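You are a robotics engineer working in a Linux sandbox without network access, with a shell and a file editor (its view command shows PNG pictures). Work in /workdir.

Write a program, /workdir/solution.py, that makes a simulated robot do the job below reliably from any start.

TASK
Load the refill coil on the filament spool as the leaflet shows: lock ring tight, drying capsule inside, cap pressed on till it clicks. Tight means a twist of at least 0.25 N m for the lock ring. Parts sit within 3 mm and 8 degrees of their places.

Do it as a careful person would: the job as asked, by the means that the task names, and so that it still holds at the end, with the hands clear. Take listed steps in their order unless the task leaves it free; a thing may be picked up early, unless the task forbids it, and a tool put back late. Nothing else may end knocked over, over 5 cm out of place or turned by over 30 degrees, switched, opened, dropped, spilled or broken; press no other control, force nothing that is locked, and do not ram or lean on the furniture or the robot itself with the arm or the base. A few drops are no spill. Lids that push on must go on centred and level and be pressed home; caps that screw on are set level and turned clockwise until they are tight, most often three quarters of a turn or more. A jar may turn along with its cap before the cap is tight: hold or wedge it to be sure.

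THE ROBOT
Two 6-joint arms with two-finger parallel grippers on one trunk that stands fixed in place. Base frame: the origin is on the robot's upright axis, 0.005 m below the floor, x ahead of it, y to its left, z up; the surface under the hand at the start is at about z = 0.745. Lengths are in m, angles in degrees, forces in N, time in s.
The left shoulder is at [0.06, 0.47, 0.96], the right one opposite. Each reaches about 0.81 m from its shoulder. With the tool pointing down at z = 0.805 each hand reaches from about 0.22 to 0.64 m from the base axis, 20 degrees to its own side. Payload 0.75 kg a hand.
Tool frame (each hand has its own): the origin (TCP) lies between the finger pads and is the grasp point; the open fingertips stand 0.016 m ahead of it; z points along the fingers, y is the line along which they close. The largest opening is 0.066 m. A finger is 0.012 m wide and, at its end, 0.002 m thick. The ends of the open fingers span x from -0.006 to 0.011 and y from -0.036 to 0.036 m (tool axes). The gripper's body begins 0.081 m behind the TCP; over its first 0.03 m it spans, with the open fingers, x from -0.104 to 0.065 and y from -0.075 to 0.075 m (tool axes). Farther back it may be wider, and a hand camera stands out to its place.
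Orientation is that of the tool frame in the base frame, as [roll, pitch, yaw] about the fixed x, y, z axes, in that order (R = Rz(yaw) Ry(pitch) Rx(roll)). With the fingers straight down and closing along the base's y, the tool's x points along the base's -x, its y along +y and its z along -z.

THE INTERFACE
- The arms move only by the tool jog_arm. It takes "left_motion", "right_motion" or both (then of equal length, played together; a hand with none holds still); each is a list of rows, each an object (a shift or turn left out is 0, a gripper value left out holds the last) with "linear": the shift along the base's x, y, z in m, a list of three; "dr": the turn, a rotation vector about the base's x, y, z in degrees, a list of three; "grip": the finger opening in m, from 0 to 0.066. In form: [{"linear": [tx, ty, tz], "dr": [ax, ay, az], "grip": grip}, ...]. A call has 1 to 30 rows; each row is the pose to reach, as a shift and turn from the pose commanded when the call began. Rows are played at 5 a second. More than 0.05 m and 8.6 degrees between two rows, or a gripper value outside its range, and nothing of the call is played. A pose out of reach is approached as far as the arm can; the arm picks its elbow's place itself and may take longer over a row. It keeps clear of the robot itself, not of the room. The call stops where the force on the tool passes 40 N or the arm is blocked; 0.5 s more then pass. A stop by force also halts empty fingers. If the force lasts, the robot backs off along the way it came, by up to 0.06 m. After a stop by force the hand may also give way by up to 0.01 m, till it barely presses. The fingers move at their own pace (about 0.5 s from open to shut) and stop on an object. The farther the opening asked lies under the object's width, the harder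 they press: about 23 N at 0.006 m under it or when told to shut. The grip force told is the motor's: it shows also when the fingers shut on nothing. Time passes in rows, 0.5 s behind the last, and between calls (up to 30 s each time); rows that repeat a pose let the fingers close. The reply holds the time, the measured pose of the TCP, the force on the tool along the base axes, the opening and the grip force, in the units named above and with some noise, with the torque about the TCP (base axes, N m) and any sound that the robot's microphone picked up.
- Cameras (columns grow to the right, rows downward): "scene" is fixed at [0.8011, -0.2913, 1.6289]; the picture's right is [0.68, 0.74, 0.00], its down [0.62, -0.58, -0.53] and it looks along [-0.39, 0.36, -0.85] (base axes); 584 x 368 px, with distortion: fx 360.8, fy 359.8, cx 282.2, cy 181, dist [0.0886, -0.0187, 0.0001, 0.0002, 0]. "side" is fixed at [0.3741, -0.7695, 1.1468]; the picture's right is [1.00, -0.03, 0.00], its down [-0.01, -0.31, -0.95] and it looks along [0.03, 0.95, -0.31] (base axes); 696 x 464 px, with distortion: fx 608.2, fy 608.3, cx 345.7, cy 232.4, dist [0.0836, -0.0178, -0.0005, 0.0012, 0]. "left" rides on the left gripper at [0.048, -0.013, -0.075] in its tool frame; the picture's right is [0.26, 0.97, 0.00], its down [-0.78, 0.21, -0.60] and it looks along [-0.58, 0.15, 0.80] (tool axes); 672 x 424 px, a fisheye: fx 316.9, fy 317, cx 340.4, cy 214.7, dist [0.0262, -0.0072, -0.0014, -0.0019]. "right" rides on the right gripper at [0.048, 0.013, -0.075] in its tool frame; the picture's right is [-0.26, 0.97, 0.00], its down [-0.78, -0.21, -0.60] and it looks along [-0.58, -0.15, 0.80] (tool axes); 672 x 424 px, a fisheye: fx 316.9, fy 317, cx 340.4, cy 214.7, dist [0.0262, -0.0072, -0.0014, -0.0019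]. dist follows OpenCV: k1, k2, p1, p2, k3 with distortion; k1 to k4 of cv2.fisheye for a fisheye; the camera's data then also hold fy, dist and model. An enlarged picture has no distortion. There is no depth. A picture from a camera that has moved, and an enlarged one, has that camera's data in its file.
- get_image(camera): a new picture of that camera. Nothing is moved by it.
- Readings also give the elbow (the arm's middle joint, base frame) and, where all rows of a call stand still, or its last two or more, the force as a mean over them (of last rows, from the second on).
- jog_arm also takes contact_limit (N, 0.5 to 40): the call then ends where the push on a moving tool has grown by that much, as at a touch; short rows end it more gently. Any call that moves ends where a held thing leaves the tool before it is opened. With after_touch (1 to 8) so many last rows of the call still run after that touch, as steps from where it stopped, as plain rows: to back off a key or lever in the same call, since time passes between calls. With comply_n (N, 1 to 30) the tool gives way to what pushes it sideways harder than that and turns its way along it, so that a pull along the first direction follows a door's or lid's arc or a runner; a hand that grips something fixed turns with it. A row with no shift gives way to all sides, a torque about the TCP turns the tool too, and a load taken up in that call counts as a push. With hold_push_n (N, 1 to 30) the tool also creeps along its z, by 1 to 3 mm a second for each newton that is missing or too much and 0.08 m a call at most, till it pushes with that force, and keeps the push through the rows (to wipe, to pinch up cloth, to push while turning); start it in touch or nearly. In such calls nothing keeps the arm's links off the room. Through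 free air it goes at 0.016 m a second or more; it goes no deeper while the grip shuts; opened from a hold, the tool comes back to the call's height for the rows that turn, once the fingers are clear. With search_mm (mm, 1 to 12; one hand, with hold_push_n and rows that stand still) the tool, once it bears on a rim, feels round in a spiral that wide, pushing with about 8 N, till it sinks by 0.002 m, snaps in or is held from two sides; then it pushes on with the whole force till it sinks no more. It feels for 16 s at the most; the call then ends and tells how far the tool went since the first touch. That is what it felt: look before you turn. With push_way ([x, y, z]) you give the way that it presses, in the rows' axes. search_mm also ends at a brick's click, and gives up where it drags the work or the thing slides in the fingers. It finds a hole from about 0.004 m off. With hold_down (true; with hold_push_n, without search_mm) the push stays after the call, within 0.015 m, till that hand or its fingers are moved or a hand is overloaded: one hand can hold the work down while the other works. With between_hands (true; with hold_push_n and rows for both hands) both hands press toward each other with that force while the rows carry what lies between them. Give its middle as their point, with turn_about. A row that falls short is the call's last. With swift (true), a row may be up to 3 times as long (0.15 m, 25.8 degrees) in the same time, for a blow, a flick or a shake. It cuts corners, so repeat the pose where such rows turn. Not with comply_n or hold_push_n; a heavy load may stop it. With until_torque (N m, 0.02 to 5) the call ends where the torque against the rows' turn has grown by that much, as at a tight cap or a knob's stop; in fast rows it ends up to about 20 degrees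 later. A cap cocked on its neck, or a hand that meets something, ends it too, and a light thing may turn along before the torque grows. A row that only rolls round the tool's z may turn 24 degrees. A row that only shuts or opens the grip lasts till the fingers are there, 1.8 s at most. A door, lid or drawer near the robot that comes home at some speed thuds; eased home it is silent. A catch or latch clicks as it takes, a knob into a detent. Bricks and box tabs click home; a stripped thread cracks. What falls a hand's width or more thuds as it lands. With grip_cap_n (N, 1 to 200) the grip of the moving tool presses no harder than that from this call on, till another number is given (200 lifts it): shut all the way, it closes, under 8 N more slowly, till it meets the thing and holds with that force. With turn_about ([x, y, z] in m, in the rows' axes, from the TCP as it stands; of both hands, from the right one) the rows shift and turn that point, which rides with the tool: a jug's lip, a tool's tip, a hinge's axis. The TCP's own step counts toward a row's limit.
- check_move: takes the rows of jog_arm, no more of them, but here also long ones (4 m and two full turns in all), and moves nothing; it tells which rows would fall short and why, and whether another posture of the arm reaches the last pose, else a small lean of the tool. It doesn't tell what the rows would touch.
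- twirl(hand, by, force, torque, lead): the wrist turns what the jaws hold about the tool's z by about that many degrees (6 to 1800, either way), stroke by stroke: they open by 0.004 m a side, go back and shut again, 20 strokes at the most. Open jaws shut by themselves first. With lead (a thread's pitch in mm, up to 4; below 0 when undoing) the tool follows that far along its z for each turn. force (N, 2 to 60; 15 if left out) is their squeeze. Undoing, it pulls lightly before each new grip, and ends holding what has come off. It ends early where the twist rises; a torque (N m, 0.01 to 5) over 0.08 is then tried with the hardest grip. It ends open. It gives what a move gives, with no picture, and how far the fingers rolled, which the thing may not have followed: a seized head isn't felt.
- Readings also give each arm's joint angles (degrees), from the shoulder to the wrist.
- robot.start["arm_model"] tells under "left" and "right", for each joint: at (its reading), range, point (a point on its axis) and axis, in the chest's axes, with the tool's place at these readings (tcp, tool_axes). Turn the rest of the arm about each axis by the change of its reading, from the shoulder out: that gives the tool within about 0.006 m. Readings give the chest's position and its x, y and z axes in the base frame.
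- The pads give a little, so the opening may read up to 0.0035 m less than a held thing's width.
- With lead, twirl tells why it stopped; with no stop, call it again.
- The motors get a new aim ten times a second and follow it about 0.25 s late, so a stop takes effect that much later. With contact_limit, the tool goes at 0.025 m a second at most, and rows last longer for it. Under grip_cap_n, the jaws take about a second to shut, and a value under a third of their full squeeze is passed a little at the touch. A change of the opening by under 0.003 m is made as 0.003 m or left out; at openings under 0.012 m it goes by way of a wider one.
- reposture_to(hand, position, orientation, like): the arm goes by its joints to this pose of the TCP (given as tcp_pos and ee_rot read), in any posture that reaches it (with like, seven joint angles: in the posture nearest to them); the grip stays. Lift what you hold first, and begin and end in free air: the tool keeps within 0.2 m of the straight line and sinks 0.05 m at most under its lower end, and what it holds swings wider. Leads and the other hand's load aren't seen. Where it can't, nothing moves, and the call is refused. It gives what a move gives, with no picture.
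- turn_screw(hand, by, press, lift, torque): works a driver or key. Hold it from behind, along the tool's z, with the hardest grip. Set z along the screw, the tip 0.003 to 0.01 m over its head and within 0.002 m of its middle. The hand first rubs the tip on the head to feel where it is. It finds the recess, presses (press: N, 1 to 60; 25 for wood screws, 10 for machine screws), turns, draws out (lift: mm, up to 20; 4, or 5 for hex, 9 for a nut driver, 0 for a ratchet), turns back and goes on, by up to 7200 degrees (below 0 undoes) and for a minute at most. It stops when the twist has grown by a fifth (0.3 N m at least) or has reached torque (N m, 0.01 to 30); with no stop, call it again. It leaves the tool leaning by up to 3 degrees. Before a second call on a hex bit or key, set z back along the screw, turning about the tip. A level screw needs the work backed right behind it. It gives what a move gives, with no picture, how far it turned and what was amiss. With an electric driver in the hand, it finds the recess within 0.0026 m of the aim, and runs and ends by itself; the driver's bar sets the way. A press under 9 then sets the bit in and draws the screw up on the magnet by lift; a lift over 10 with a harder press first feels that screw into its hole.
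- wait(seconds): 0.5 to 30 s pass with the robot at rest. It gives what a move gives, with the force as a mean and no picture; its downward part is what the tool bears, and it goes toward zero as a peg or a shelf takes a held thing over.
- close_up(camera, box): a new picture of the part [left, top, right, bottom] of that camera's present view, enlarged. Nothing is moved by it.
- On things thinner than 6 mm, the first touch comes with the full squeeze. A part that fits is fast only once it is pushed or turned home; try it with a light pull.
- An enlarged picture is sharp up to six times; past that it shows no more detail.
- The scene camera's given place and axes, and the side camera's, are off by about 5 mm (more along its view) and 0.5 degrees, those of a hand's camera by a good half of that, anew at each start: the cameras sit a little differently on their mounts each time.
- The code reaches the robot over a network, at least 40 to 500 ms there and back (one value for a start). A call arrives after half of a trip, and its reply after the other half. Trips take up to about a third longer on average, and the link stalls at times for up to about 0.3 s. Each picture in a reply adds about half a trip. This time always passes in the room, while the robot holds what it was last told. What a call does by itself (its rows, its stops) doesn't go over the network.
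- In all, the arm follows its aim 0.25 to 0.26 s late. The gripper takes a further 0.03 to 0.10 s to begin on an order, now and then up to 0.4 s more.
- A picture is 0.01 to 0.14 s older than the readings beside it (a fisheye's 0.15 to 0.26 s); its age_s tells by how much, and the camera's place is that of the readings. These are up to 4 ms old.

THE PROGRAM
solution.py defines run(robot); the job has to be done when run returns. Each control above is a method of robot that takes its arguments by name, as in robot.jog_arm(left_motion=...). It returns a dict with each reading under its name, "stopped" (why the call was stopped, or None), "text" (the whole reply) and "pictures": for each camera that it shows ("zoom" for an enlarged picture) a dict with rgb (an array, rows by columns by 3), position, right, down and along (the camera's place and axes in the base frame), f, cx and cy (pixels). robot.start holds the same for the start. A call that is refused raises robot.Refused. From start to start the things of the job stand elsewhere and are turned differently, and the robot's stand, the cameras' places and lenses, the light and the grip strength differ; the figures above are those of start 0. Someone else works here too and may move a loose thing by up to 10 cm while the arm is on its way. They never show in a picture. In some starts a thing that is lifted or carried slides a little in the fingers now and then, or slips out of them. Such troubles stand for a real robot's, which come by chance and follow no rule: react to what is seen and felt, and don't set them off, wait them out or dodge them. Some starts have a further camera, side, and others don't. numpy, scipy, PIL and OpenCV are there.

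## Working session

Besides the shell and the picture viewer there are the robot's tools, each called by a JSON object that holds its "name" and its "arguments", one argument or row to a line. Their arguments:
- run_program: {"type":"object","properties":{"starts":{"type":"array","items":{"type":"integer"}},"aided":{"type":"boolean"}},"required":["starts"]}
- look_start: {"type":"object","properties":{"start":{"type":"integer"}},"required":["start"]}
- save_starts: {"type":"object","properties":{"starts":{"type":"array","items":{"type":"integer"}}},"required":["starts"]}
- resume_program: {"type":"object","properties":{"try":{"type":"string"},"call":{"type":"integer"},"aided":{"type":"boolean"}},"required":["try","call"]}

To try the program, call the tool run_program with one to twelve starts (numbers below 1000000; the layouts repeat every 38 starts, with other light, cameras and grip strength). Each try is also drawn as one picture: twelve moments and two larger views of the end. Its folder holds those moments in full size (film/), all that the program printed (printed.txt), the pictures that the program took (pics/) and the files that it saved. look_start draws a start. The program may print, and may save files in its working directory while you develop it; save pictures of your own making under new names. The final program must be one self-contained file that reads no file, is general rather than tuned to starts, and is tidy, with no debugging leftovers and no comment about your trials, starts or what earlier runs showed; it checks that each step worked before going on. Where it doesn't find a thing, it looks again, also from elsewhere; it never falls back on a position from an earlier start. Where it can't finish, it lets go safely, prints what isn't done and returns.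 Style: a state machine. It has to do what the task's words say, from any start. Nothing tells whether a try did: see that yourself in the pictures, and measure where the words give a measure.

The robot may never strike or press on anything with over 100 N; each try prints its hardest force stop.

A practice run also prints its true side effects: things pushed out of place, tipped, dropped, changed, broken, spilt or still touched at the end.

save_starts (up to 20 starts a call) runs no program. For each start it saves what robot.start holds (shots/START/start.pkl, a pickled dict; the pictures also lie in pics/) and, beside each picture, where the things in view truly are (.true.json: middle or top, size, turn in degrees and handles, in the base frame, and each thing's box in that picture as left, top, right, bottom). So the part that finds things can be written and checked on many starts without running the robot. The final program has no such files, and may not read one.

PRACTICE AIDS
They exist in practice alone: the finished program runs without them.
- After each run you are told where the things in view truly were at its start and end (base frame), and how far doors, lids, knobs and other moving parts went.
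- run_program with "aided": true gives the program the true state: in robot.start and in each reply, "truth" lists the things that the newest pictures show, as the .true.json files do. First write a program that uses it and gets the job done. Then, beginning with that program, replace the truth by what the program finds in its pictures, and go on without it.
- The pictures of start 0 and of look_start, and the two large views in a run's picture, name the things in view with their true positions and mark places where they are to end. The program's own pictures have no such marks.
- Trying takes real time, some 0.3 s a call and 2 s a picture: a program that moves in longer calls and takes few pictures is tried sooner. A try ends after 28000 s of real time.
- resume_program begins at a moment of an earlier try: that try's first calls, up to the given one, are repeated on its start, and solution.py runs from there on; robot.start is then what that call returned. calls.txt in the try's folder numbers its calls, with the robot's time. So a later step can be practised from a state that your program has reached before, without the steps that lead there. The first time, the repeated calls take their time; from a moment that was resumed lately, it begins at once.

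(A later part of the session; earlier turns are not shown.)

```bash
cd /workdir && ls && wc -l src/*.py && cat build.sh && cat src/e_plan.py
```

```text
build.sh
dev.py
ed1.py
ed10.py
ed11.py
ed12.py
ed2.py
ed3.py
ed4.py
ed5.py
ed6.py
ed7.py
ed8.py
ed9.py
fake.py
fm.py
kin.py
lg.sh
lib.py
lint.py
mont.py
pics
plot.py
rd.py
runs
shots
slides.py
solution.py
src
src_ctx3
src_ctx4
src_ctx5
start0
sub.py
t_aim.py
t_cal.py
t_cert.py
t_chk.py
t_chk2.py
t_col.py
t_col2.py
t_col3.py
t_dim.py
t_fing.py
t_fing2.py
t_fing3.py
t_fit.py
t_kp.py
t_kp2.py
t_map.py
t_plan.py
t_plan2.py
t_plan3.py
t_plan4.py
t_plan5.py
t_plan6.py
t_plan7.py
t_play.py
t_rank.py
t_rank0.py
t_rank2.py
t_s2.py
t_s3.py
t_search.py
t_spool.sh
t_stand.py
t_stem.py
tmp
zz_draw.py
zz_drop.py
zz_drop2.py
zz_full.py
zz_leaf.py
zz_loc.py
  120 src/a_base.py
  436 src/b_vision.py
   61 src/c_search.py
  270 src/d_arm.py
  276 src/e_plan.py
  262 src/f_bench.py
  540 src/g_job.py
   60 src/z_dev.py
   24 src/zz_exp.py
 2049 total
#!/bin/bash
# ./build.sh dev|final
cd /workdir
if [ "$1" = final ]; then cat src/[a-y]_*.py | grep -v '# DEV$' > solution.py; else cat src/*.py > solution.py; fi
cat src/*.py > lib.py


# ---------------------------------------------------------------------------------------------
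# The parts, and how to take hold of them
# ---------------------------------------------------------------------------------------------

PINCH = np.array([4.5, 0, 11]) * MM     # the point of the tool that a part is gripped at
FINGERTIP = np.array([7, 0, 17]) * MM
WALL_LEAN = 18 * DEG                    # keeps the finger in the coil's core off the stem
WALL_LEAN_HELD = 12 * DEG               # what is left of it once the jaws have squared the wall
SPINS = np.arange(0, 360, 10) * DEG


@dataclass(eq=False)
class Part:
    """A part that goes on the spool. Heights on the spool are those of the part's foot."""
    name: str
    shape: Turned
    colour: int
    patch: float            # height at which its colour shows
    width: float            # between the fingers
    grip_height: float
    entry: float            # height on the spool at which it meets its close fit
    slides_to: float        # it goes at least this far down without force
    seat: float
    weight: float = 0
    grip_offset: float = 0  # from its axis, if it is gripped by its wall
    reversible: bool = False
    has_holder: bool = False
    fastening: str = None
    pose: Pose = None
    certainty: float = 0    # of the last search for it
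    handled: bool = False
    doubted: tuple = ()     # places of finds that no close look has borne out

    def grasp(self, tilt, side, height, wall_lean):
        """The tool's pose in the part's frame, its fingers leaning by tilt from the axis."""
        R = spin(X, -side * wall_lean) @ spin(Y, np.pi - tilt)
        return Pose(side * self.grip_offset * Y + height * UP - R @ PINCH, R)

    def grasp_choices(self):
        """The tilts, sides and heights at which it may be gripped as it lies."""
        tilts = np.arange(-150, 166, 5) if self.small else np.arange(15, 66, 5)
        heights = np.arange(self.grip_height, 5 * MM, -25 * MM)
        return grid(tilts * DEG, (1, -1) if self.grip_offset else (0,),
                    heights if self.small and self.pose.axis[2] < 0.8 else heights[:1])

    @property
    def place(self):
        """Where on the table the middle of its colour is."""
        return self.pose.at(self.shape.middle_of(self.colour)) * FLAT

    @property
    def opening(self):
        return min(self.width + (10 if self.grip_offset else 22) * MM, WIDE_OPEN)

    @property
    def size(self):
        """How far it reaches from its middle, standing or lying."""
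        return max(self.shape.radius, self.shape.height / 2)

    @property
    def small(self):
        return 2 * self.shape.radius < WIDE_OPEN

    def fills(self, opening):
        """Whether shut fingers that read this opening have the part between them."""
        return -5 * MM < opening - self.width < 6 * MM


def parts_in_order():
    def part(name, shape, colour, *sizes, **traits):
        return Part(name, shape, colour, *np.multiply(sizes, MM), **traits)

    return [
        part("refill coil", COIL, GREEN, 32, 38, 29, 16, 7, 4.2, weight=3, grip_offset=51.5 * MM,
             reversible=True),
        part("spool flange", FLANGE, DARK, 11, 50, 21.5, 77, 39.5, 36.3, weight=0.6),
        part("lock ring", RING, BLUE, 10, 53, 9.5, 77, 72, 60.7, reversible=True,
             fastening="thread"),
        part("drying capsule", CAPSULE, ORANGE, 12, 18, 61, 84, 45, 30, has_holder=True),
        part("stem cap", CAP, YELLOW, 16, 36, 15, 100, 81, 76.4, fastening="click")]


def spun(pose, grasp, angles=SPINS):
    """The tool poses for a grasp of a part, all round the part's axis."""
    return pose @ Pose(np.zeros(np.shape(angles) + (3,)), spin(UP, angles)) @ grasp


# Points on the gripper's rail, its camera, the block on its back and the wrist, in the tool frame.
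GRIPPER_BODY = MM * np.vstack([
    grid((-28, 0, 28), range(-75, 76, 15), (-74, -111)),
    grid((55,), (-24, -12, 0, 12, 24), (-69,)),
    grid((65,), (-24, -12, 0, 12, 24), (-83,)),
    grid((-70, -125), (-25, 25), (-90, -150)),
    grid((-45, 40), (-40, 0, 40), (-150, -200))])


def hand_points(opening):
    shares = np.linspace(0, 1, 4)[:, None, None]
    fingers = [(piece[:4] * shares + piece[4:] * (1 - shares)).reshape(-1, 3)
               for piece in Fingers(opening).pieces()]
    return np.vstack([GRIPPER_BODY, *fingers])


@dataclass
class Obstacle:
    """A cylinder to keep clear of."""
    pose: Pose
    radius: float
    height: float

    def distance(self, points):
        local = self.pose.local(points)
        aside = norm(local[..., :2]) - self.radius
        beyond = np.abs(local[..., 2] - self.height / 2) - self.height / 2
        return np.hypot(np.maximum(aside, 0), np.maximum(beyond, 0))


@dataclass
class Transfer:
    """How an arm takes a part, and where it sets it down if that is not on the spool."""
    cost: float
    arm: Arm
    grasp: Pose
    pick: Pose
    stopover: Pose
    origin: Pose = None     # where the part lay when it was gripped


class Planner:
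    """Chooses the hand, the grasp and the places to look from."""
    STAND = np.array([0.17, 0.865])     # front and top of the robot's own table, with a margin
    REGRASP_COST = 1.5

    def __init__(self, bench):
        self.bench = bench
        self.shunned = []               # tool poses at which a grasp has failed

    @staticmethod
    def strain(arm, tools):
        """The cost of each of these tool poses for the arm's joints."""
        q = arm.chain.joints(tools)
        room = arm.chain.room(q)
        cost = (ramp(room, 15 * DEG, 0) ** 2 + 4 * ramp(room, 0, -3.5 * DEG)
                + 0.08 * (q[..., 3] ** 2 + q[..., 5] ** 2))
        return np.where(room > -3.5 * DEG, cost, np.inf)

    def crowding(self, tools, part):
        """The cost of each of these tool poses for coming near to anything but the part."""
        points = tools.apply(hand_points(part.opening))
        floor = min(self.bench.level, part.pose.apply(part.shape.hull())[:, 2].min())
        gaps = [points[:, :len(GRIPPER_BODY), 2] - self.bench.level,
                norm(np.maximum(points[..., ::2] - self.STAND, 0))]
        gaps += [obstacle.distance(points) for obstacle in self.bench.obstacles(part)]
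        gap = np.hstack(gaps).min(1)
        cost = ramp(gap, 25 * MM, 0) ** 2 + 3 * ramp(gap, 8 * MM, 0)
        cost += np.maximum(floor - points[..., 2].min(1), 0) / (3 * MM)
        cost += ramp(self.bench.holder.distance(points).min(1), 20 * MM, 0)
        for tool in self.shunned:
            cost += np.exp(-(norm(tools.apply(0.1 * np.eye(3)) - tool.apply(0.1 * np.eye(3))).max(1)
                             / 0.04) ** 2)
        return np.where(gap > 1 * MM, cost, np.inf)

    def heaviness(self, arm, part, place):
        """The costs of a part's weight, for taking it up at a place and for bringing it there."""
        burden = arm.burden(part.weight, place)
        lift = ramp(burden, 0.94, 1)
        if burden > 1 and not self.bench.on_stem(part):
            drawn_in = place + arm.way_in(part.weight, place)
            lift = 2.5 if self.bench.room(part, drawn_in) > 0 else np.inf
        return lift, 1.5 * ramp(burden, 1, 1.13)

    def best_spins(self, arm, part, pose, grasps, sweep=0):
        """For each grasp of a part at this pose: the best tool pose round its axis, and its cost.

        The hand is to have room for turning by sweep to either side.
        """
        tools = Pose.batch([spun(squared(pose), grasp) for grasp in grasps])
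        lift = UP * (self.bench.carry_level + part.grip_height - pose.at(part.grip_height)[2])
        strain = self.strain(arm, tools).reshape(len(grasps), -1)
        strain = ndimage.maximum_filter1d(strain, 1 + 2 * round(sweep / SPINS[1]), mode="wrap")
        cost = strain.ravel() + self.strain(arm, tools.shifted(lift))
        open_to = np.isfinite(cost)
        if open_to.any():
            cost[open_to] += self.crowding(tools[open_to], part)
        best = cost.reshape(strain.shape).argmin(1) + len(SPINS) * np.arange(len(grasps))
        return cost[best], tools[best]

    def stopovers(self, part):
        """Poses on the board where a part can be set down and gripped anew, with their costs."""
        bench = self.bench
        step, nearest = (0.07, -0.14) if part.small else (0.02, -0.175)
        places = bench.board.apply(grid(np.arange(nearest, 0.01, step),
                                        np.arange(-0.24, 0.26, step), [0]))
        room = bench.room(part, places)
        costs = (0.5 * ramp(room, 35 * MM, 10 * MM)
                 + 2 * ramp(bench.holder.distance(places) - part.size, 25 * MM, -5 * MM))
        shared = np.max([norm((places - arm.chain.shoulder) * FLAT) for arm in bench.arms], axis=0)
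        usable = (room > 10 * MM) & (shared < 0.74)
        stances = [(90 * DEG, heading) for heading in SPINS[::4]] if part.small else []
        if part.shape.height < 2 * part.shape.radius:
            stances.append((0, 0))
        return [(resting(part.shape, place, *stance), self.REGRASP_COST + cost)
                for place, cost in zip(places[usable], costs[usable]) for stance in stances]

    def first_leg(self, part, stopovers):
        """The first move on the cheapest way to the spool, which may lead over the stopovers."""
        choices = part.grasp_choices()
        tilts, _, heights = choices.T
        grasps, holds = [[part.grasp(*choice, wall_lean) for choice in choices]
                         for wall_lean in (WALL_LEAN, WALL_LEAN_HELD)]
        sweep = 30 * DEG * (part.fastening == "thread")
        stations = [(part.pose, grasps), *[(pose, holds) for pose, _ in stopovers],
                    (self.bench.on_spool(part.seat), holds, sweep)]
        found = [[self.best_spins(arm, part, *station) for arm in self.bench.arms]
                 for station in stations]
        costs = np.array([[cost for cost, _ in station] for station in found])
        costs[-1][:, heights < part.grip_height] = np.inf
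        legs = costs[:, None] + costs + np.minimum(2 * (tilts - 25 * DEG) ** 2, 1.5)
        legs += 0.5 * (tilts < 14 * DEG)
        lifts, drops = np.moveaxis([[self.heaviness(arm, part, pose.p) for arm in self.bench.arms]
                                    for pose, *_ in stations], 2, 0)
        legs += (lifts[:, None] + drops)[..., None]
        rest = np.r_[np.full(len(stations) - 1, np.inf), 0]
        for _ in range(2):
            rest[1:-1] = [cost for _, cost in stopovers] + (legs.min((2, 3)) + rest).min(1)[1:-1]
        total = legs[0] + rest[:, None, None]
        station, hand, choice = np.unravel_index(total.argmin(), total.shape)
        return Transfer(total.min(), self.bench.arms[hand], grasps[choice],
                        found[0][hand][1][choice], stations[station][0] if rest[station] else None)

    def transfer(self, part):
        move = self.first_leg(part, [])
        if move.cost > self.REGRASP_COST + 0.7 and not self.bench.on_stem(part):
            move = self.first_leg(part, self.stopovers(part))
        if not np.isfinite(move.cost):
            raise Setback(f"neither hand can get at the {part.name}")
        return move

    def placing(self, arm, part, held, pose):
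        """The best tool pose for bringing a part to a pose as it is held, if there is one."""
        cost, tools = self.best_spins(arm, part, pose, [held.inverse()])
        return tools[0] if np.isfinite(cost[0]) else None

    def sweep(self, arm, tool, way):
        """How far a hand can go round the stem that way (1: anticlockwise) from this tool pose."""
        angles = way * np.arange(0, 121, 2) * DEG
        tools = tool.turned(spin(UP, angles), self.bench.spool.p)
        ahead = unit((self.bench.spool.p - arm.chain.shoulder) * FLAT)
        heading = unit(tools.axis * FLAT)
        within = way * np.cross(ahead, heading)[:, 2] < np.sin(50 * DEG)
        within &= arm.chain.room(arm.chain.joints(tools)) > 2 * DEG * ramp(way * angles, 0, 0.2)
        return angles[max(np.cumprod(within[3:]).sum() + 2, 0)]

    def poke(self, arm, place):
        """The steepest easy tool pose that has the fingertips on a place."""
        away = place - arm.chain.shoulder
        tilts = np.arange(10, 61, 5) * DEG
        R = spin(UP, np.arctan2(away[1], away[0])) @ spin(Y, np.pi - tilts)
        tools = Pose(place - R @ FINGERTIP, R)
        return tools[(self.strain(arm, tools) + tilts ** 2).argmin()]

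    def viewpoint(self, arm, target, back, up, tilt, yaw=0):
        """A tool pose for looking at a place on the board, as near to the given one as may be."""
        away = target - arm.chain.shoulder
        tilts, yaws, backs = grid(np.arange(0, 51, 5) * DEG, np.arange(-70, 71, 10) * DEG,
                                  back + np.arange(0, 0.31, 0.02)).T
        heading = spin(UP, np.arctan2(away[1], away[0]) + yaws)
        tools = Pose(target + UP * up - backs[:, None] * heading[..., 0],
                     heading @ spin(Y, np.pi - tilts))
        cost = (self.strain(arm, tools) + 3 * (tilts - tilt) ** 2 + 3 * (yaws - yaw) ** 2
                + 8 * (backs - back))
        if not np.isfinite(cost.min()):
            raise Setback(f"the {arm.side} hand cannot get to where it should look from")
        return tools[cost.argmin()]
```

```bash
cd /workdir && cat src/g_job.py
```

```text
# ---------------------------------------------------------------------------------------------
# The job
# ---------------------------------------------------------------------------------------------

SIDESTEPS = np.array([0, 1.2, -1.2, 2.5, -2.5, 4, -4]) * MM     # tried where a part is stuck
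MOST_SETBACKS, MOST_STATES = 8, 300                             # for each part

# Places to measure the spool from: back, up, tilt, yaw.
SPOOL_VIEWS = [(0.15, 0.2, 10 * DEG, 0), (0.06, 0.14, 30 * DEG, -40 * DEG),
               (0.06, 0.14, 30 * DEG, 40 * DEG), (0, 0.125, 25 * DEG, 0), (0, 0.115, 45 * DEG, 0)]


class Tightening:
    """What has been felt of the lock ring. Twists are in N m more than the loose ring takes."""
    BITING, LEAST, AIMED = 0.12, 0.3, 0.45
    MOST_STEPS = 450

    def __init__(self):
        self.torques = []
        self.twist = self.best = 0
        self.biting = False
        self.hard_strokes = 0

    def feel(self, torque):
        self.torques.append(torque)
        self.twist = torque - np.median(self.torques)
        self.best = max(self.best, self.twist)
        self.biting |= self.twist > self.BITING

    def new_stroke(self, seated):
        self.biting &= seated
        self.best *= seated
        self.hard_strokes += self.biting

    @property
    def step(self):
        return (2.5 if self.biting else 8) * DEG

    @property
    def press(self):
        """The force with which the hand is to press the spool down, so that it does not turn."""
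        return 7 + self.biting * (4 + min(self.hard_strokes, 5))

    @property
    def tight(self):
        return self.best > (self.AIMED if self.hard_strokes < 4 else self.LEAST)


class Job:
    """The state machine. Each state is a method that returns the next state, or raises Setback."""

    def __init__(self, robot):
        self.robot = robot
        self.bench = Bench(robot)
        self.planner = Planner(self.bench)
        self.part = None        # the part in work
        self.move = None        # how it is being moved
        self.arm = self.bench.arms[0]
        self.held = None        # its pose in the tool frame, while it is gripped
        self.place = None       # the tool's pose for setting it down
        self.states = 0         # passed through with this part
        self.setbacks = 0       # with this part
        self.retried = False    # whether there has been one with the present hold
        self.tightening = Tightening()

    def run(self):
        state = self.survey
        while state is not None:
            dev_log("##", state.__name__)  # DEV
            self.states += 1
            if self.setbacks > MOST_SETBACKS or self.states > MOST_STATES:
                state = self.give_up
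            try:
                state = state()
            except (Setback, self.robot.Refused) as setback:
                print(f"{state.__name__}: {setback}")
                dev_log("#### SETBACK", setback)  # DEV
                self.setbacks += 1
                state = self.recover

    # Getting ready

    def survey(self):
        """Finds the spool."""
        bench = self.bench
        self.park()
        for camera in itertools.chain.from_iterable(self.vantages()):
            found = bench.search_spool(camera)
            if found is not None:
                bench.spool = bench.surveyed = Pose(found.p)
                bench.board = bench.board or bench.spool
                return self.calibrate
        raise Setback("the spool is not to be seen")

    def calibrate(self):
        """Measures the spool from several sides, which tells how far the joints' readings err."""
        bench = self.bench
        bench.sightings.clear()
        for arm in bench.arms:
            self.take_arm(arm)
            finger_views = []
            for number, way in enumerate(SPOOL_VIEWS):
                arm.travel(self.planner.viewpoint(arm, bench.spool.p, *way))
                view = arm.look()
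                bench.sight_spool(arm, view, (8 if number else 15) * MM)
                view.pose = (arm.tool @ arm.mount).inverse() @ view.pose
                view.clear[:] = 1
                finger_views.append(view)
                if number == 2:
                    bench.find_fingers(arm, finger_views)
                bench.calibrate()
        self.park()
        bench.align(bench.lookouts, 12 * MM)
        bench.see_board()
        return self.next_part

    def next_part(self):
        if not self.bench.loose:
            return self.finish
        self.part = self.bench.loose[0]
        self.states = self.setbacks = 0
        self.planner.shunned.clear()
        return self.locate if self.part.pose is None else self.plan

    def locate(self):
        """Finds the spool and the parts that are not on it yet."""
        bench, part = self.bench, self.part
        self.park()
        for other in bench.loose:
            other.pose, other.certainty = None, 0
        bench.watch_spool(bench.onlookers(self.arm) + [self.arm])
        for cameras in self.vantages():
            views = [camera.look() for camera in cameras]
            for other in bench.loose:
                if other.certainty <= bench.SURE:
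                    bench.search(other, cameras, views)
            if all(other.certainty > bench.SURE for other in bench.loose):
                break
        if part.pose is None:
            raise Setback(f"the {part.name} is not to be seen")
        return self.plan

    # Picking up

    def plan(self):
        self.part.doubted += (self.part.place,)
        self.move = self.planner.transfer(self.part)
        dev_move(self)  # DEV
        self.take_arm(self.move.arm)
        return self.sight

    def sight(self):
        """Measures the spool with the hand that is to work, and sets the other cameras by that."""
        arm, bench = self.arm, self.bench
        planned, up = bench.spool.p, bench.safe_height - bench.level
        arm.grip = WIDE_OPEN
        arm.travel(self.planner.viewpoint(arm, planned, 0.03, up, 25 * DEG))
        bench.watch_spool([arm] + bench.onlookers(arm))
        if norm(bench.spool.p - planned) > 12 * MM:
            return self.plan
        if bench.see_stem(arm):
            bench.align(bench.onlookers(arm))
        return self.approach

    def approach(self):
        """Brings the hand near the part and measures it; plans anew if it lies otherwise."""
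        arm, part, pick = self.arm, self.part, self.move.pick
        planned = part.pose
        arm.grip = part.opening
        arm.travel(pick.shifted(UP * (self.bench.safe_height - pick.p[2]) - 0.1 * pick.axis * FLAT))
        if not self.bench.examine(arm, part):
            raise Setback(f"the {part.name} is not where it was")
        part.doubted = ()
        if norm(part.pose.p - planned.p) > 12 * MM or part.pose.axis @ planned.axis < 0.995:
            return self.plan
        return self.grip

    def grip(self):
        arm, part = self.arm, self.part
        for height, speed in ((35 * MM, 0.1), (5 * MM, 0.05)):
            arm.glide(self.grasp_pose().shifted(UP * height), speed, free=height > 10 * MM)
            self.measure([part.pose], 2 * MM)
        goal = self.grasp_pose()
        self.planner.shunned.append(goal)
        part.handled = True
        self.reach(goal)
        self.close_on_part()
        self.place, self.move.pick, self.retried = arm.tool, arm.tool, False
        return self.insert if self.engaged else self.draw_in

    def draw_in(self):
        """Slides the part nearer if it is too heavy to be lifted where it lies."""
        arm, part = self.arm, self.part
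        way = arm.way_in(part.weight, part.pose.p)
        if way.any():
            arm.load = 0
            arm.glide(arm.tool.shifted(way), 0.03, free=False)
            arm.load = -part.weight
        self.move.pick, self.move.origin = arm.tool, part.pose.shifted(way)
        return self.lift

    def lift(self):
        self.raise_part()
        self.measure_held()
        return self.carry

    def carry(self):
        """Takes the part over its place, and makes sure of where that is."""
        arm, part, bench = self.arm, self.part, self.bench
        target = self.target
        self.place = self.planner.placing(arm, part, self.held, target)
        if self.place is None:
            raise Setback(f"the {part.name} cannot be set down as it is held")
        self.hover()
        self.measure_held()
        if self.move.stopover is not None:
            return self.set_down
        if not ((part.small and bench.see_stem(arm)) or bench.watch_spool(bench.onlookers(arm))):
            raise Setback("the spool is not to be seen")
        return self.insert if norm(self.target.p - target.p) < 5 * MM else self.carry

    def put_back(self):
        """Takes the part back to where it came from, to be gripped anew."""
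        move = self.move
        move.stopover = move.origin
        self.place = self.planner.placing(self.arm, self.part, self.held, move.origin)
        if self.place is None:
            self.place, move.stopover = move.pick, move.pick @ self.held
        self.hover()
        return self.set_down

    # Putting on

    def set_down(self):
        self.hold_at(20 * MM)
        self.lower(self.feel_weight(20 * MM))
        self.let_go()
        return self.locate

    def insert(self):
        """Lowers the part along the stem, and rocks it loose wherever it binds."""
        part, bench = self.part, self.bench
        deep_enough = part.slides_to - part.seat
        if self.height < bench.top - part.seat:
            weight = 0.6 - part.weight
        else:
            weight = self.feel_weight(bench.top - part.seat + 18 * MM)
            self.hold_at(part.entry - part.seat + 4 * MM)
        aside = np.cross(UP, unit((bench.spool.p - self.arm.chain.shoulder) * FLAT))
        lowest, centre, stuck = self.height, bench.spool, 0
        while True:
            self.lower(weight)
            if self.height < deep_enough:
                self.see_held(3 * MM, 4 * DEG)
            if self.height < deep_enough:
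                return self.screw if part.fastening == "thread" else self.release
            if self.height < lowest - 2 * MM:
                lowest, centre, stuck = self.height, bench.spool, 0
            elif stuck == len(SIDESTEPS):
                bench.spool = centre
                raise Setback(f"the {part.name} does not go on")
            else:
                bench.spool, stuck = centre.shifted(aside * SIDESTEPS[stuck]), stuck + 1
                self.hold_at(self.height + 3 * MM)
                self.see_held(3 * MM, 4 * DEG)
            self.rock(min(lowest, self.height) - 4 * MM, 1 + 0.15 * stuck)

    def screw(self):
        """Turns the ring clockwise until it is tight, the fingers slip or the arm is at its end."""
        arm, felt = self.arm, self.tightening
        felt.new_stroke(seated=self.part.pose.p[2] < self.target.p[2] + 2.7 * MM)
        start = self.tool_for(self.height, like=arm.tool)
        sweep = -self.planner.sweep(arm, start, -1)
        arm.load = felt.press
        arm.glide(start, free=False)
        angle, firm_steps = 0, 0
        while angle < sweep - DEG and firm_steps < 6:
            step, arm.load = min(sweep - angle, felt.step), felt.press
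            felt.feel(self.twist(start, angle, step))
            if felt.tight:
                print(f"The lock ring took a twist of {felt.best:.2f} N m.")
                return self.release
            angle += step
            firm_steps += felt.twist > 1.5 * felt.BITING
        if len(felt.torques) > felt.MOST_STEPS:
            raise Setback("the lock ring does not get tight")
        return self.regrip

    def regrip(self):
        """Lets the ring go, swings the hand back and takes the ring again, by other corners."""
        arm, bench, felt = self.arm, self.bench, self.tightening
        self.open_hand()
        self.measure_on_spool()
        start = self.grasp_pose(like=arm.tool).shifted(UP * 4 * MM)
        back = self.planner.sweep(arm, start, 1) - felt.hard_strokes % 4 * 8 * DEG
        turns = spin(UP, back * eased(4 + int(abs(back) / (4 * DEG))))
        arm.follow(arm.chain.joints(start.turned(turns, bench.spool.p)))
        self.measure_on_spool()
        self.reach(self.grasp_pose(like=arm.tool))
        self.close_on_part()
        return self.screw

    def release(self):
        self.let_go()
        return self.press if self.part.fastening == "click" else self.inspect

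    def press(self):
        """Presses on the cap with the shut fingers, harder and harder until it clicks."""
        arm, part = self.arm, self.part
        self.measure_on_spool()
        touch = self.planner.poke(arm, part.pose.at(part.shape.height))
        arm.set_grip(0)
        arm.glide(touch.shifted(UP * 8 * MM))
        arm.load_point = FINGERTIP
        for force in range(0, 43, 6):
            arm.load = force
            arm.glide(touch, 0.02, free=False)
            dev_log("   pressed", arm.load, arm.force, (arm.tool.p - touch.p) / MM)  # DEV
            if (arm.clicks and force > 10) or arm.force[2] > 30:
                break
        arm.load = 0
        arm.rise_to(self.bench.safe_height)
        arm.set_grip(WIDE_OPEN)
        return self.inspect

    def inspect(self):
        """Checks that the part sits where it belongs."""
        part, bench = self.part, self.bench
        self.measure_on_spool()
        off = part.pose.p - bench.on_spool(part.seat).p
        dev_log("   OFF", part.name, off / MM, angle_between(part.pose.axis, UP) / DEG)  # DEV
        if norm(off) > 2.7 * MM or angle_between(part.pose.axis, UP) > 4 * DEG:
            raise Setback(f"the {part.name} is not seated")
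        if part.fastening == "click" and not self.arm.clicks and off[2] > 1.3 * MM:
            raise Setback(f"the {part.name} has not clicked")
        bench.mounted.append(part)
        return self.next_part

    # Ending

    def recover(self):
        """Goes on from wherever a setback has left things."""
        part = self.part
        if part is None:
            return self.survey
        if self.carrying:
            self.arm.load = -part.weight
            state, self.retried = self.put_back if self.retried else self.lift, True
            return state
        self.let_go()
        return self.locate

    def finish(self):
        self.park()
        print("The spool is loaded.")

    def give_up(self):
        """Sets down what is carried, clears the hands and tells what is left."""
        steps = [self.put_back, self.set_down] if self.carrying else []
        for step in steps + [self.let_go, self.park]:
            with suppress(Setback, self.robot.Refused):
                step()
        print("Not done:", ", ".join(part.name for part in self.bench.loose) or "parking the arms")

    # What the states share

    @property
    def target(self):
        stopover = self.move.stopover
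        return self.bench.on_spool(self.part.seat) if stopover is None else stopover

    @property
    def height(self):
        """How high the held part is over its target."""
        return self.arm.tool.apply(self.held.p)[2] - self.target.p[2]

    @property
    def engaged(self):
        """Whether the held part is so far on the stem that it would stay there."""
        foot = self.arm.tool.apply(self.held.p) - self.bench.spool.p
        return self.bench.on_stem(self.part) and foot[2] < STEM.height - 2 * MM

    @property
    def carrying(self):
        """Whether a part is in the fingers that would fall if they opened."""
        return (self.held is not None and self.part.fills(self.arm.opening) and not self.engaged
                and norm(self.arm.tool.p - self.move.pick.p) > 15 * MM)

    def park(self):
        for arm in self.bench.arms:
            arm.park()

    def take_arm(self, arm):
        for other in self.bench.arms:
            if other is not arm:
                other.park()
        self.arm = arm

    def vantages(self):
        """Gives lists of cameras: those at rest first, then a hand's from place after place."""
        yield self.bench.lookouts
        for arm in self.bench.arms:
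            self.take_arm(arm)
            for x, share in ((0.5, 0), (0.3, 0), (0.35, 0.7), (0.6, 0.7)):
                place = np.array([x, share * arm.chain.shoulder[1], self.bench.level])
                arm.travel(self.planner.viewpoint(arm, place, 0.12, 0.2, 5 * DEG))
                yield [arm]

    def grasp_pose(self, like=None):
        """The planned grasp on the part as it lies now, turned round it to be most like a pose."""
        like = self.move.pick if like is None else like
        tools = spun(self.part.pose, self.move.grasp, np.arange(360) * DEG)
        return tools[np.einsum("nij,ij->n", tools.R, like.R).argmax()]

    def tool_for(self, height, like=None):
        """The tool pose that holds the part square and that high over its target."""
        planned = (self.place if like is None else like) @ self.held
        R = swing(planned.axis, self.target.axis) @ planned.R
        return Pose(self.target.p + UP * height, R) @ self.held.inverse()

    def reach(self, goal):
        """Lowers the open hand to a grasp, and makes sure that it has got there."""
        arm, beyond = self.arm, 0
        for near_enough in (1.5 * MM, 3 * MM, 4.5 * MM):
            arm.glide(goal.shifted(-UP * beyond), 0.02, free=False)
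            short = arm.tool.p[2] - goal.p[2]
            if short < near_enough:
                return
            beyond += min(short, 4 * MM)
        raise Setback(f"something keeps the fingers from the {self.part.name}")

    def close_on_part(self):
        arm, part = self.arm, self.part
        held = arm.tool.inverse() @ part.pose
        arm.set_grip(0)
        dev_log("   width", arm.opening / MM, "off", (held.inverse().p - spun(Pose(), self.move.grasp, np.arange(360) * DEG).p[np.einsum("nij,ij->n", spun(Pose(), self.move.grasp, np.arange(360) * DEG).R, held.inverse().R).argmax()]) / MM)  # DEV
        if not part.fills(arm.opening):
            raise Setback(f"the fingers have not got the {part.name}")
        self.held, arm.clicks = held, 0
        arm.load, arm.load_point = -part.weight, held.p

    def raise_part(self):
        """Takes the held part up to where it can be carried."""
        arm, part = self.arm, self.part
        height = self.bench.carry_level + part.grip_height + 10 * MM
        if arm.burden(part.weight, arm.tool.apply(self.held.p)) > 1.02:
            arm.tuck()
        elif arm.tool.p[2] < height - 15 * MM:
            arm.rise_to(height)

    def hover(self):
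        """Takes the held part high over its target."""
        grip_height = self.part.grip_height
        self.raise_part()
        self.arm.travel(self.tool_for(self.bench.carry_level + grip_height
                                      - self.target.at(grip_height)[2]))

    def measure(self, guesses, spread):
        if not self.bench.see(self.arm, self.part, guesses, spread, 2 * DEG):
            raise Setback(f"the {self.part.name} is not where it was")

    def see_held(self, spread, lean):
        """Measures how the part sits in the fingers. Returns whether that worked."""
        seen = self.bench.see(self.arm, self.part, [self.arm.tool @ self.held], spread, lean)
        if seen:
            self.held = self.arm.tool.inverse() @ self.part.pose
        return seen

    def measure_held(self):
        """Measures the held part, and once more if it has slid."""
        before = self.held
        if not (self.see_held(3 * MM, 4 * DEG) or self.see_held(7 * MM, 12 * DEG)):
            raise Setback(f"the {self.part.name} has shifted in the fingers")
        if norm(self.held.p - before.p) > 3 * MM:
            self.see_held(3 * MM, 4 * DEG)

    def measure_on_spool(self):
        """Measures the spool and the part that is on its stem."""
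        arm, part, bench = self.arm, self.part, self.bench
        self.measure([part.pose, self.target], 3 * MM)
        if not bench.see_stem(arm):
            bench.spool = bench.spool.shifted((part.pose.p - bench.spool.p) * FLAT)

    def hold_at(self, height, free=False):
        """Moves the held part to that height over its target."""
        self.arm.glide(self.tool_for(height), 0.03, free, point=self.held.p)
        dev_log("   h %.0f" % (height / MM), "miss", (self.arm.tool.apply(self.held.p) - self.target.p - UP * height) / MM, "F", self.arm.force, "w %.1f" % (self.arm.opening / MM))  # DEV

    def feel_weight(self, height):
        """The upward force that is read while the part sinks through free air from that height."""
        forces = []
        for step in (1, 2, 3):
            self.hold_at(height - step * 4 * MM, free=True)
            forces.append(self.arm.force[2])
        return np.median(forces)

    def lower(self, weight):
        """Lowers the held part step by step until it bears on something."""
        for height in np.arange(self.height - 5 * MM, -25 * MM, -5 * MM):
            self.hold_at(height)
            if (self.height - height) / (6 * MM) + (self.arm.force[2] - weight) / 8 > 1:
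                return

    def rock(self, height, size):
        """Rubs the held part to and fro while it bears lightly on what stops it."""
        arm = self.arm
        middle = self.tool_for(height)
        out = unit((middle.p - arm.chain.shoulder) * FLAT)
        phase = np.linspace(0, np.pi, 25)[1:, None]
        shifts = size * MM * np.sin(phase) ** 0.5 * (
            2.5 * np.sin(6 * phase) * out + 1.5 * np.sin(4 * phase) * np.cross(UP, out))
        path = arm.chain.joints(Pose.batch([middle.shifted(shift) for shift in shifts]))
        arm.follow(arm.sparing(path, middle.apply(self.held.p)), free=False)
        dev_log("   rocked", self.height / MM, arm.force)  # DEV

    def twist(self, start, angle, step):
        """Turns the held ring clockwise by one more step. Returns the torque that it takes."""
        arm, axis = self.arm, self.bench.spool.p
        arm.follow(arm.chain.joints(start.turned(spin(UP, -angle - step * eased(4)), axis)), False)
        dev_log("   twist %.0f" % ((angle + step) / DEG), (arm.torque + np.cross(arm.tool.p - axis, arm.force))[2], "F", arm.force, "miss", (arm.tool.apply(self.held.p) - start.apply(self.held.p)) / MM, arm.opening / MM, [DEV['truth'].get(n, {}).get('yaw') for n in ('lock ring', 'spool half', 'spool flange')])  # DEV
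        return (arm.torque + np.cross(arm.tool.p - axis, arm.force))[2]

    def open_hand(self):
        """Stops pressing and opens the fingers."""
        arm = self.arm
        if self.held is not None:
            self.part.pose = arm.tool @ self.held
        arm.load, self.held = 0, None
        arm.glide(arm.tool, free=False)
        arm.set_grip(WIDE_OPEN if self.part is None else self.part.opening)

    def let_go(self):
        self.open_hand()
        self.arm.rise_to(self.bench.safe_height)


def run(robot):
    Job(robot).run()
```

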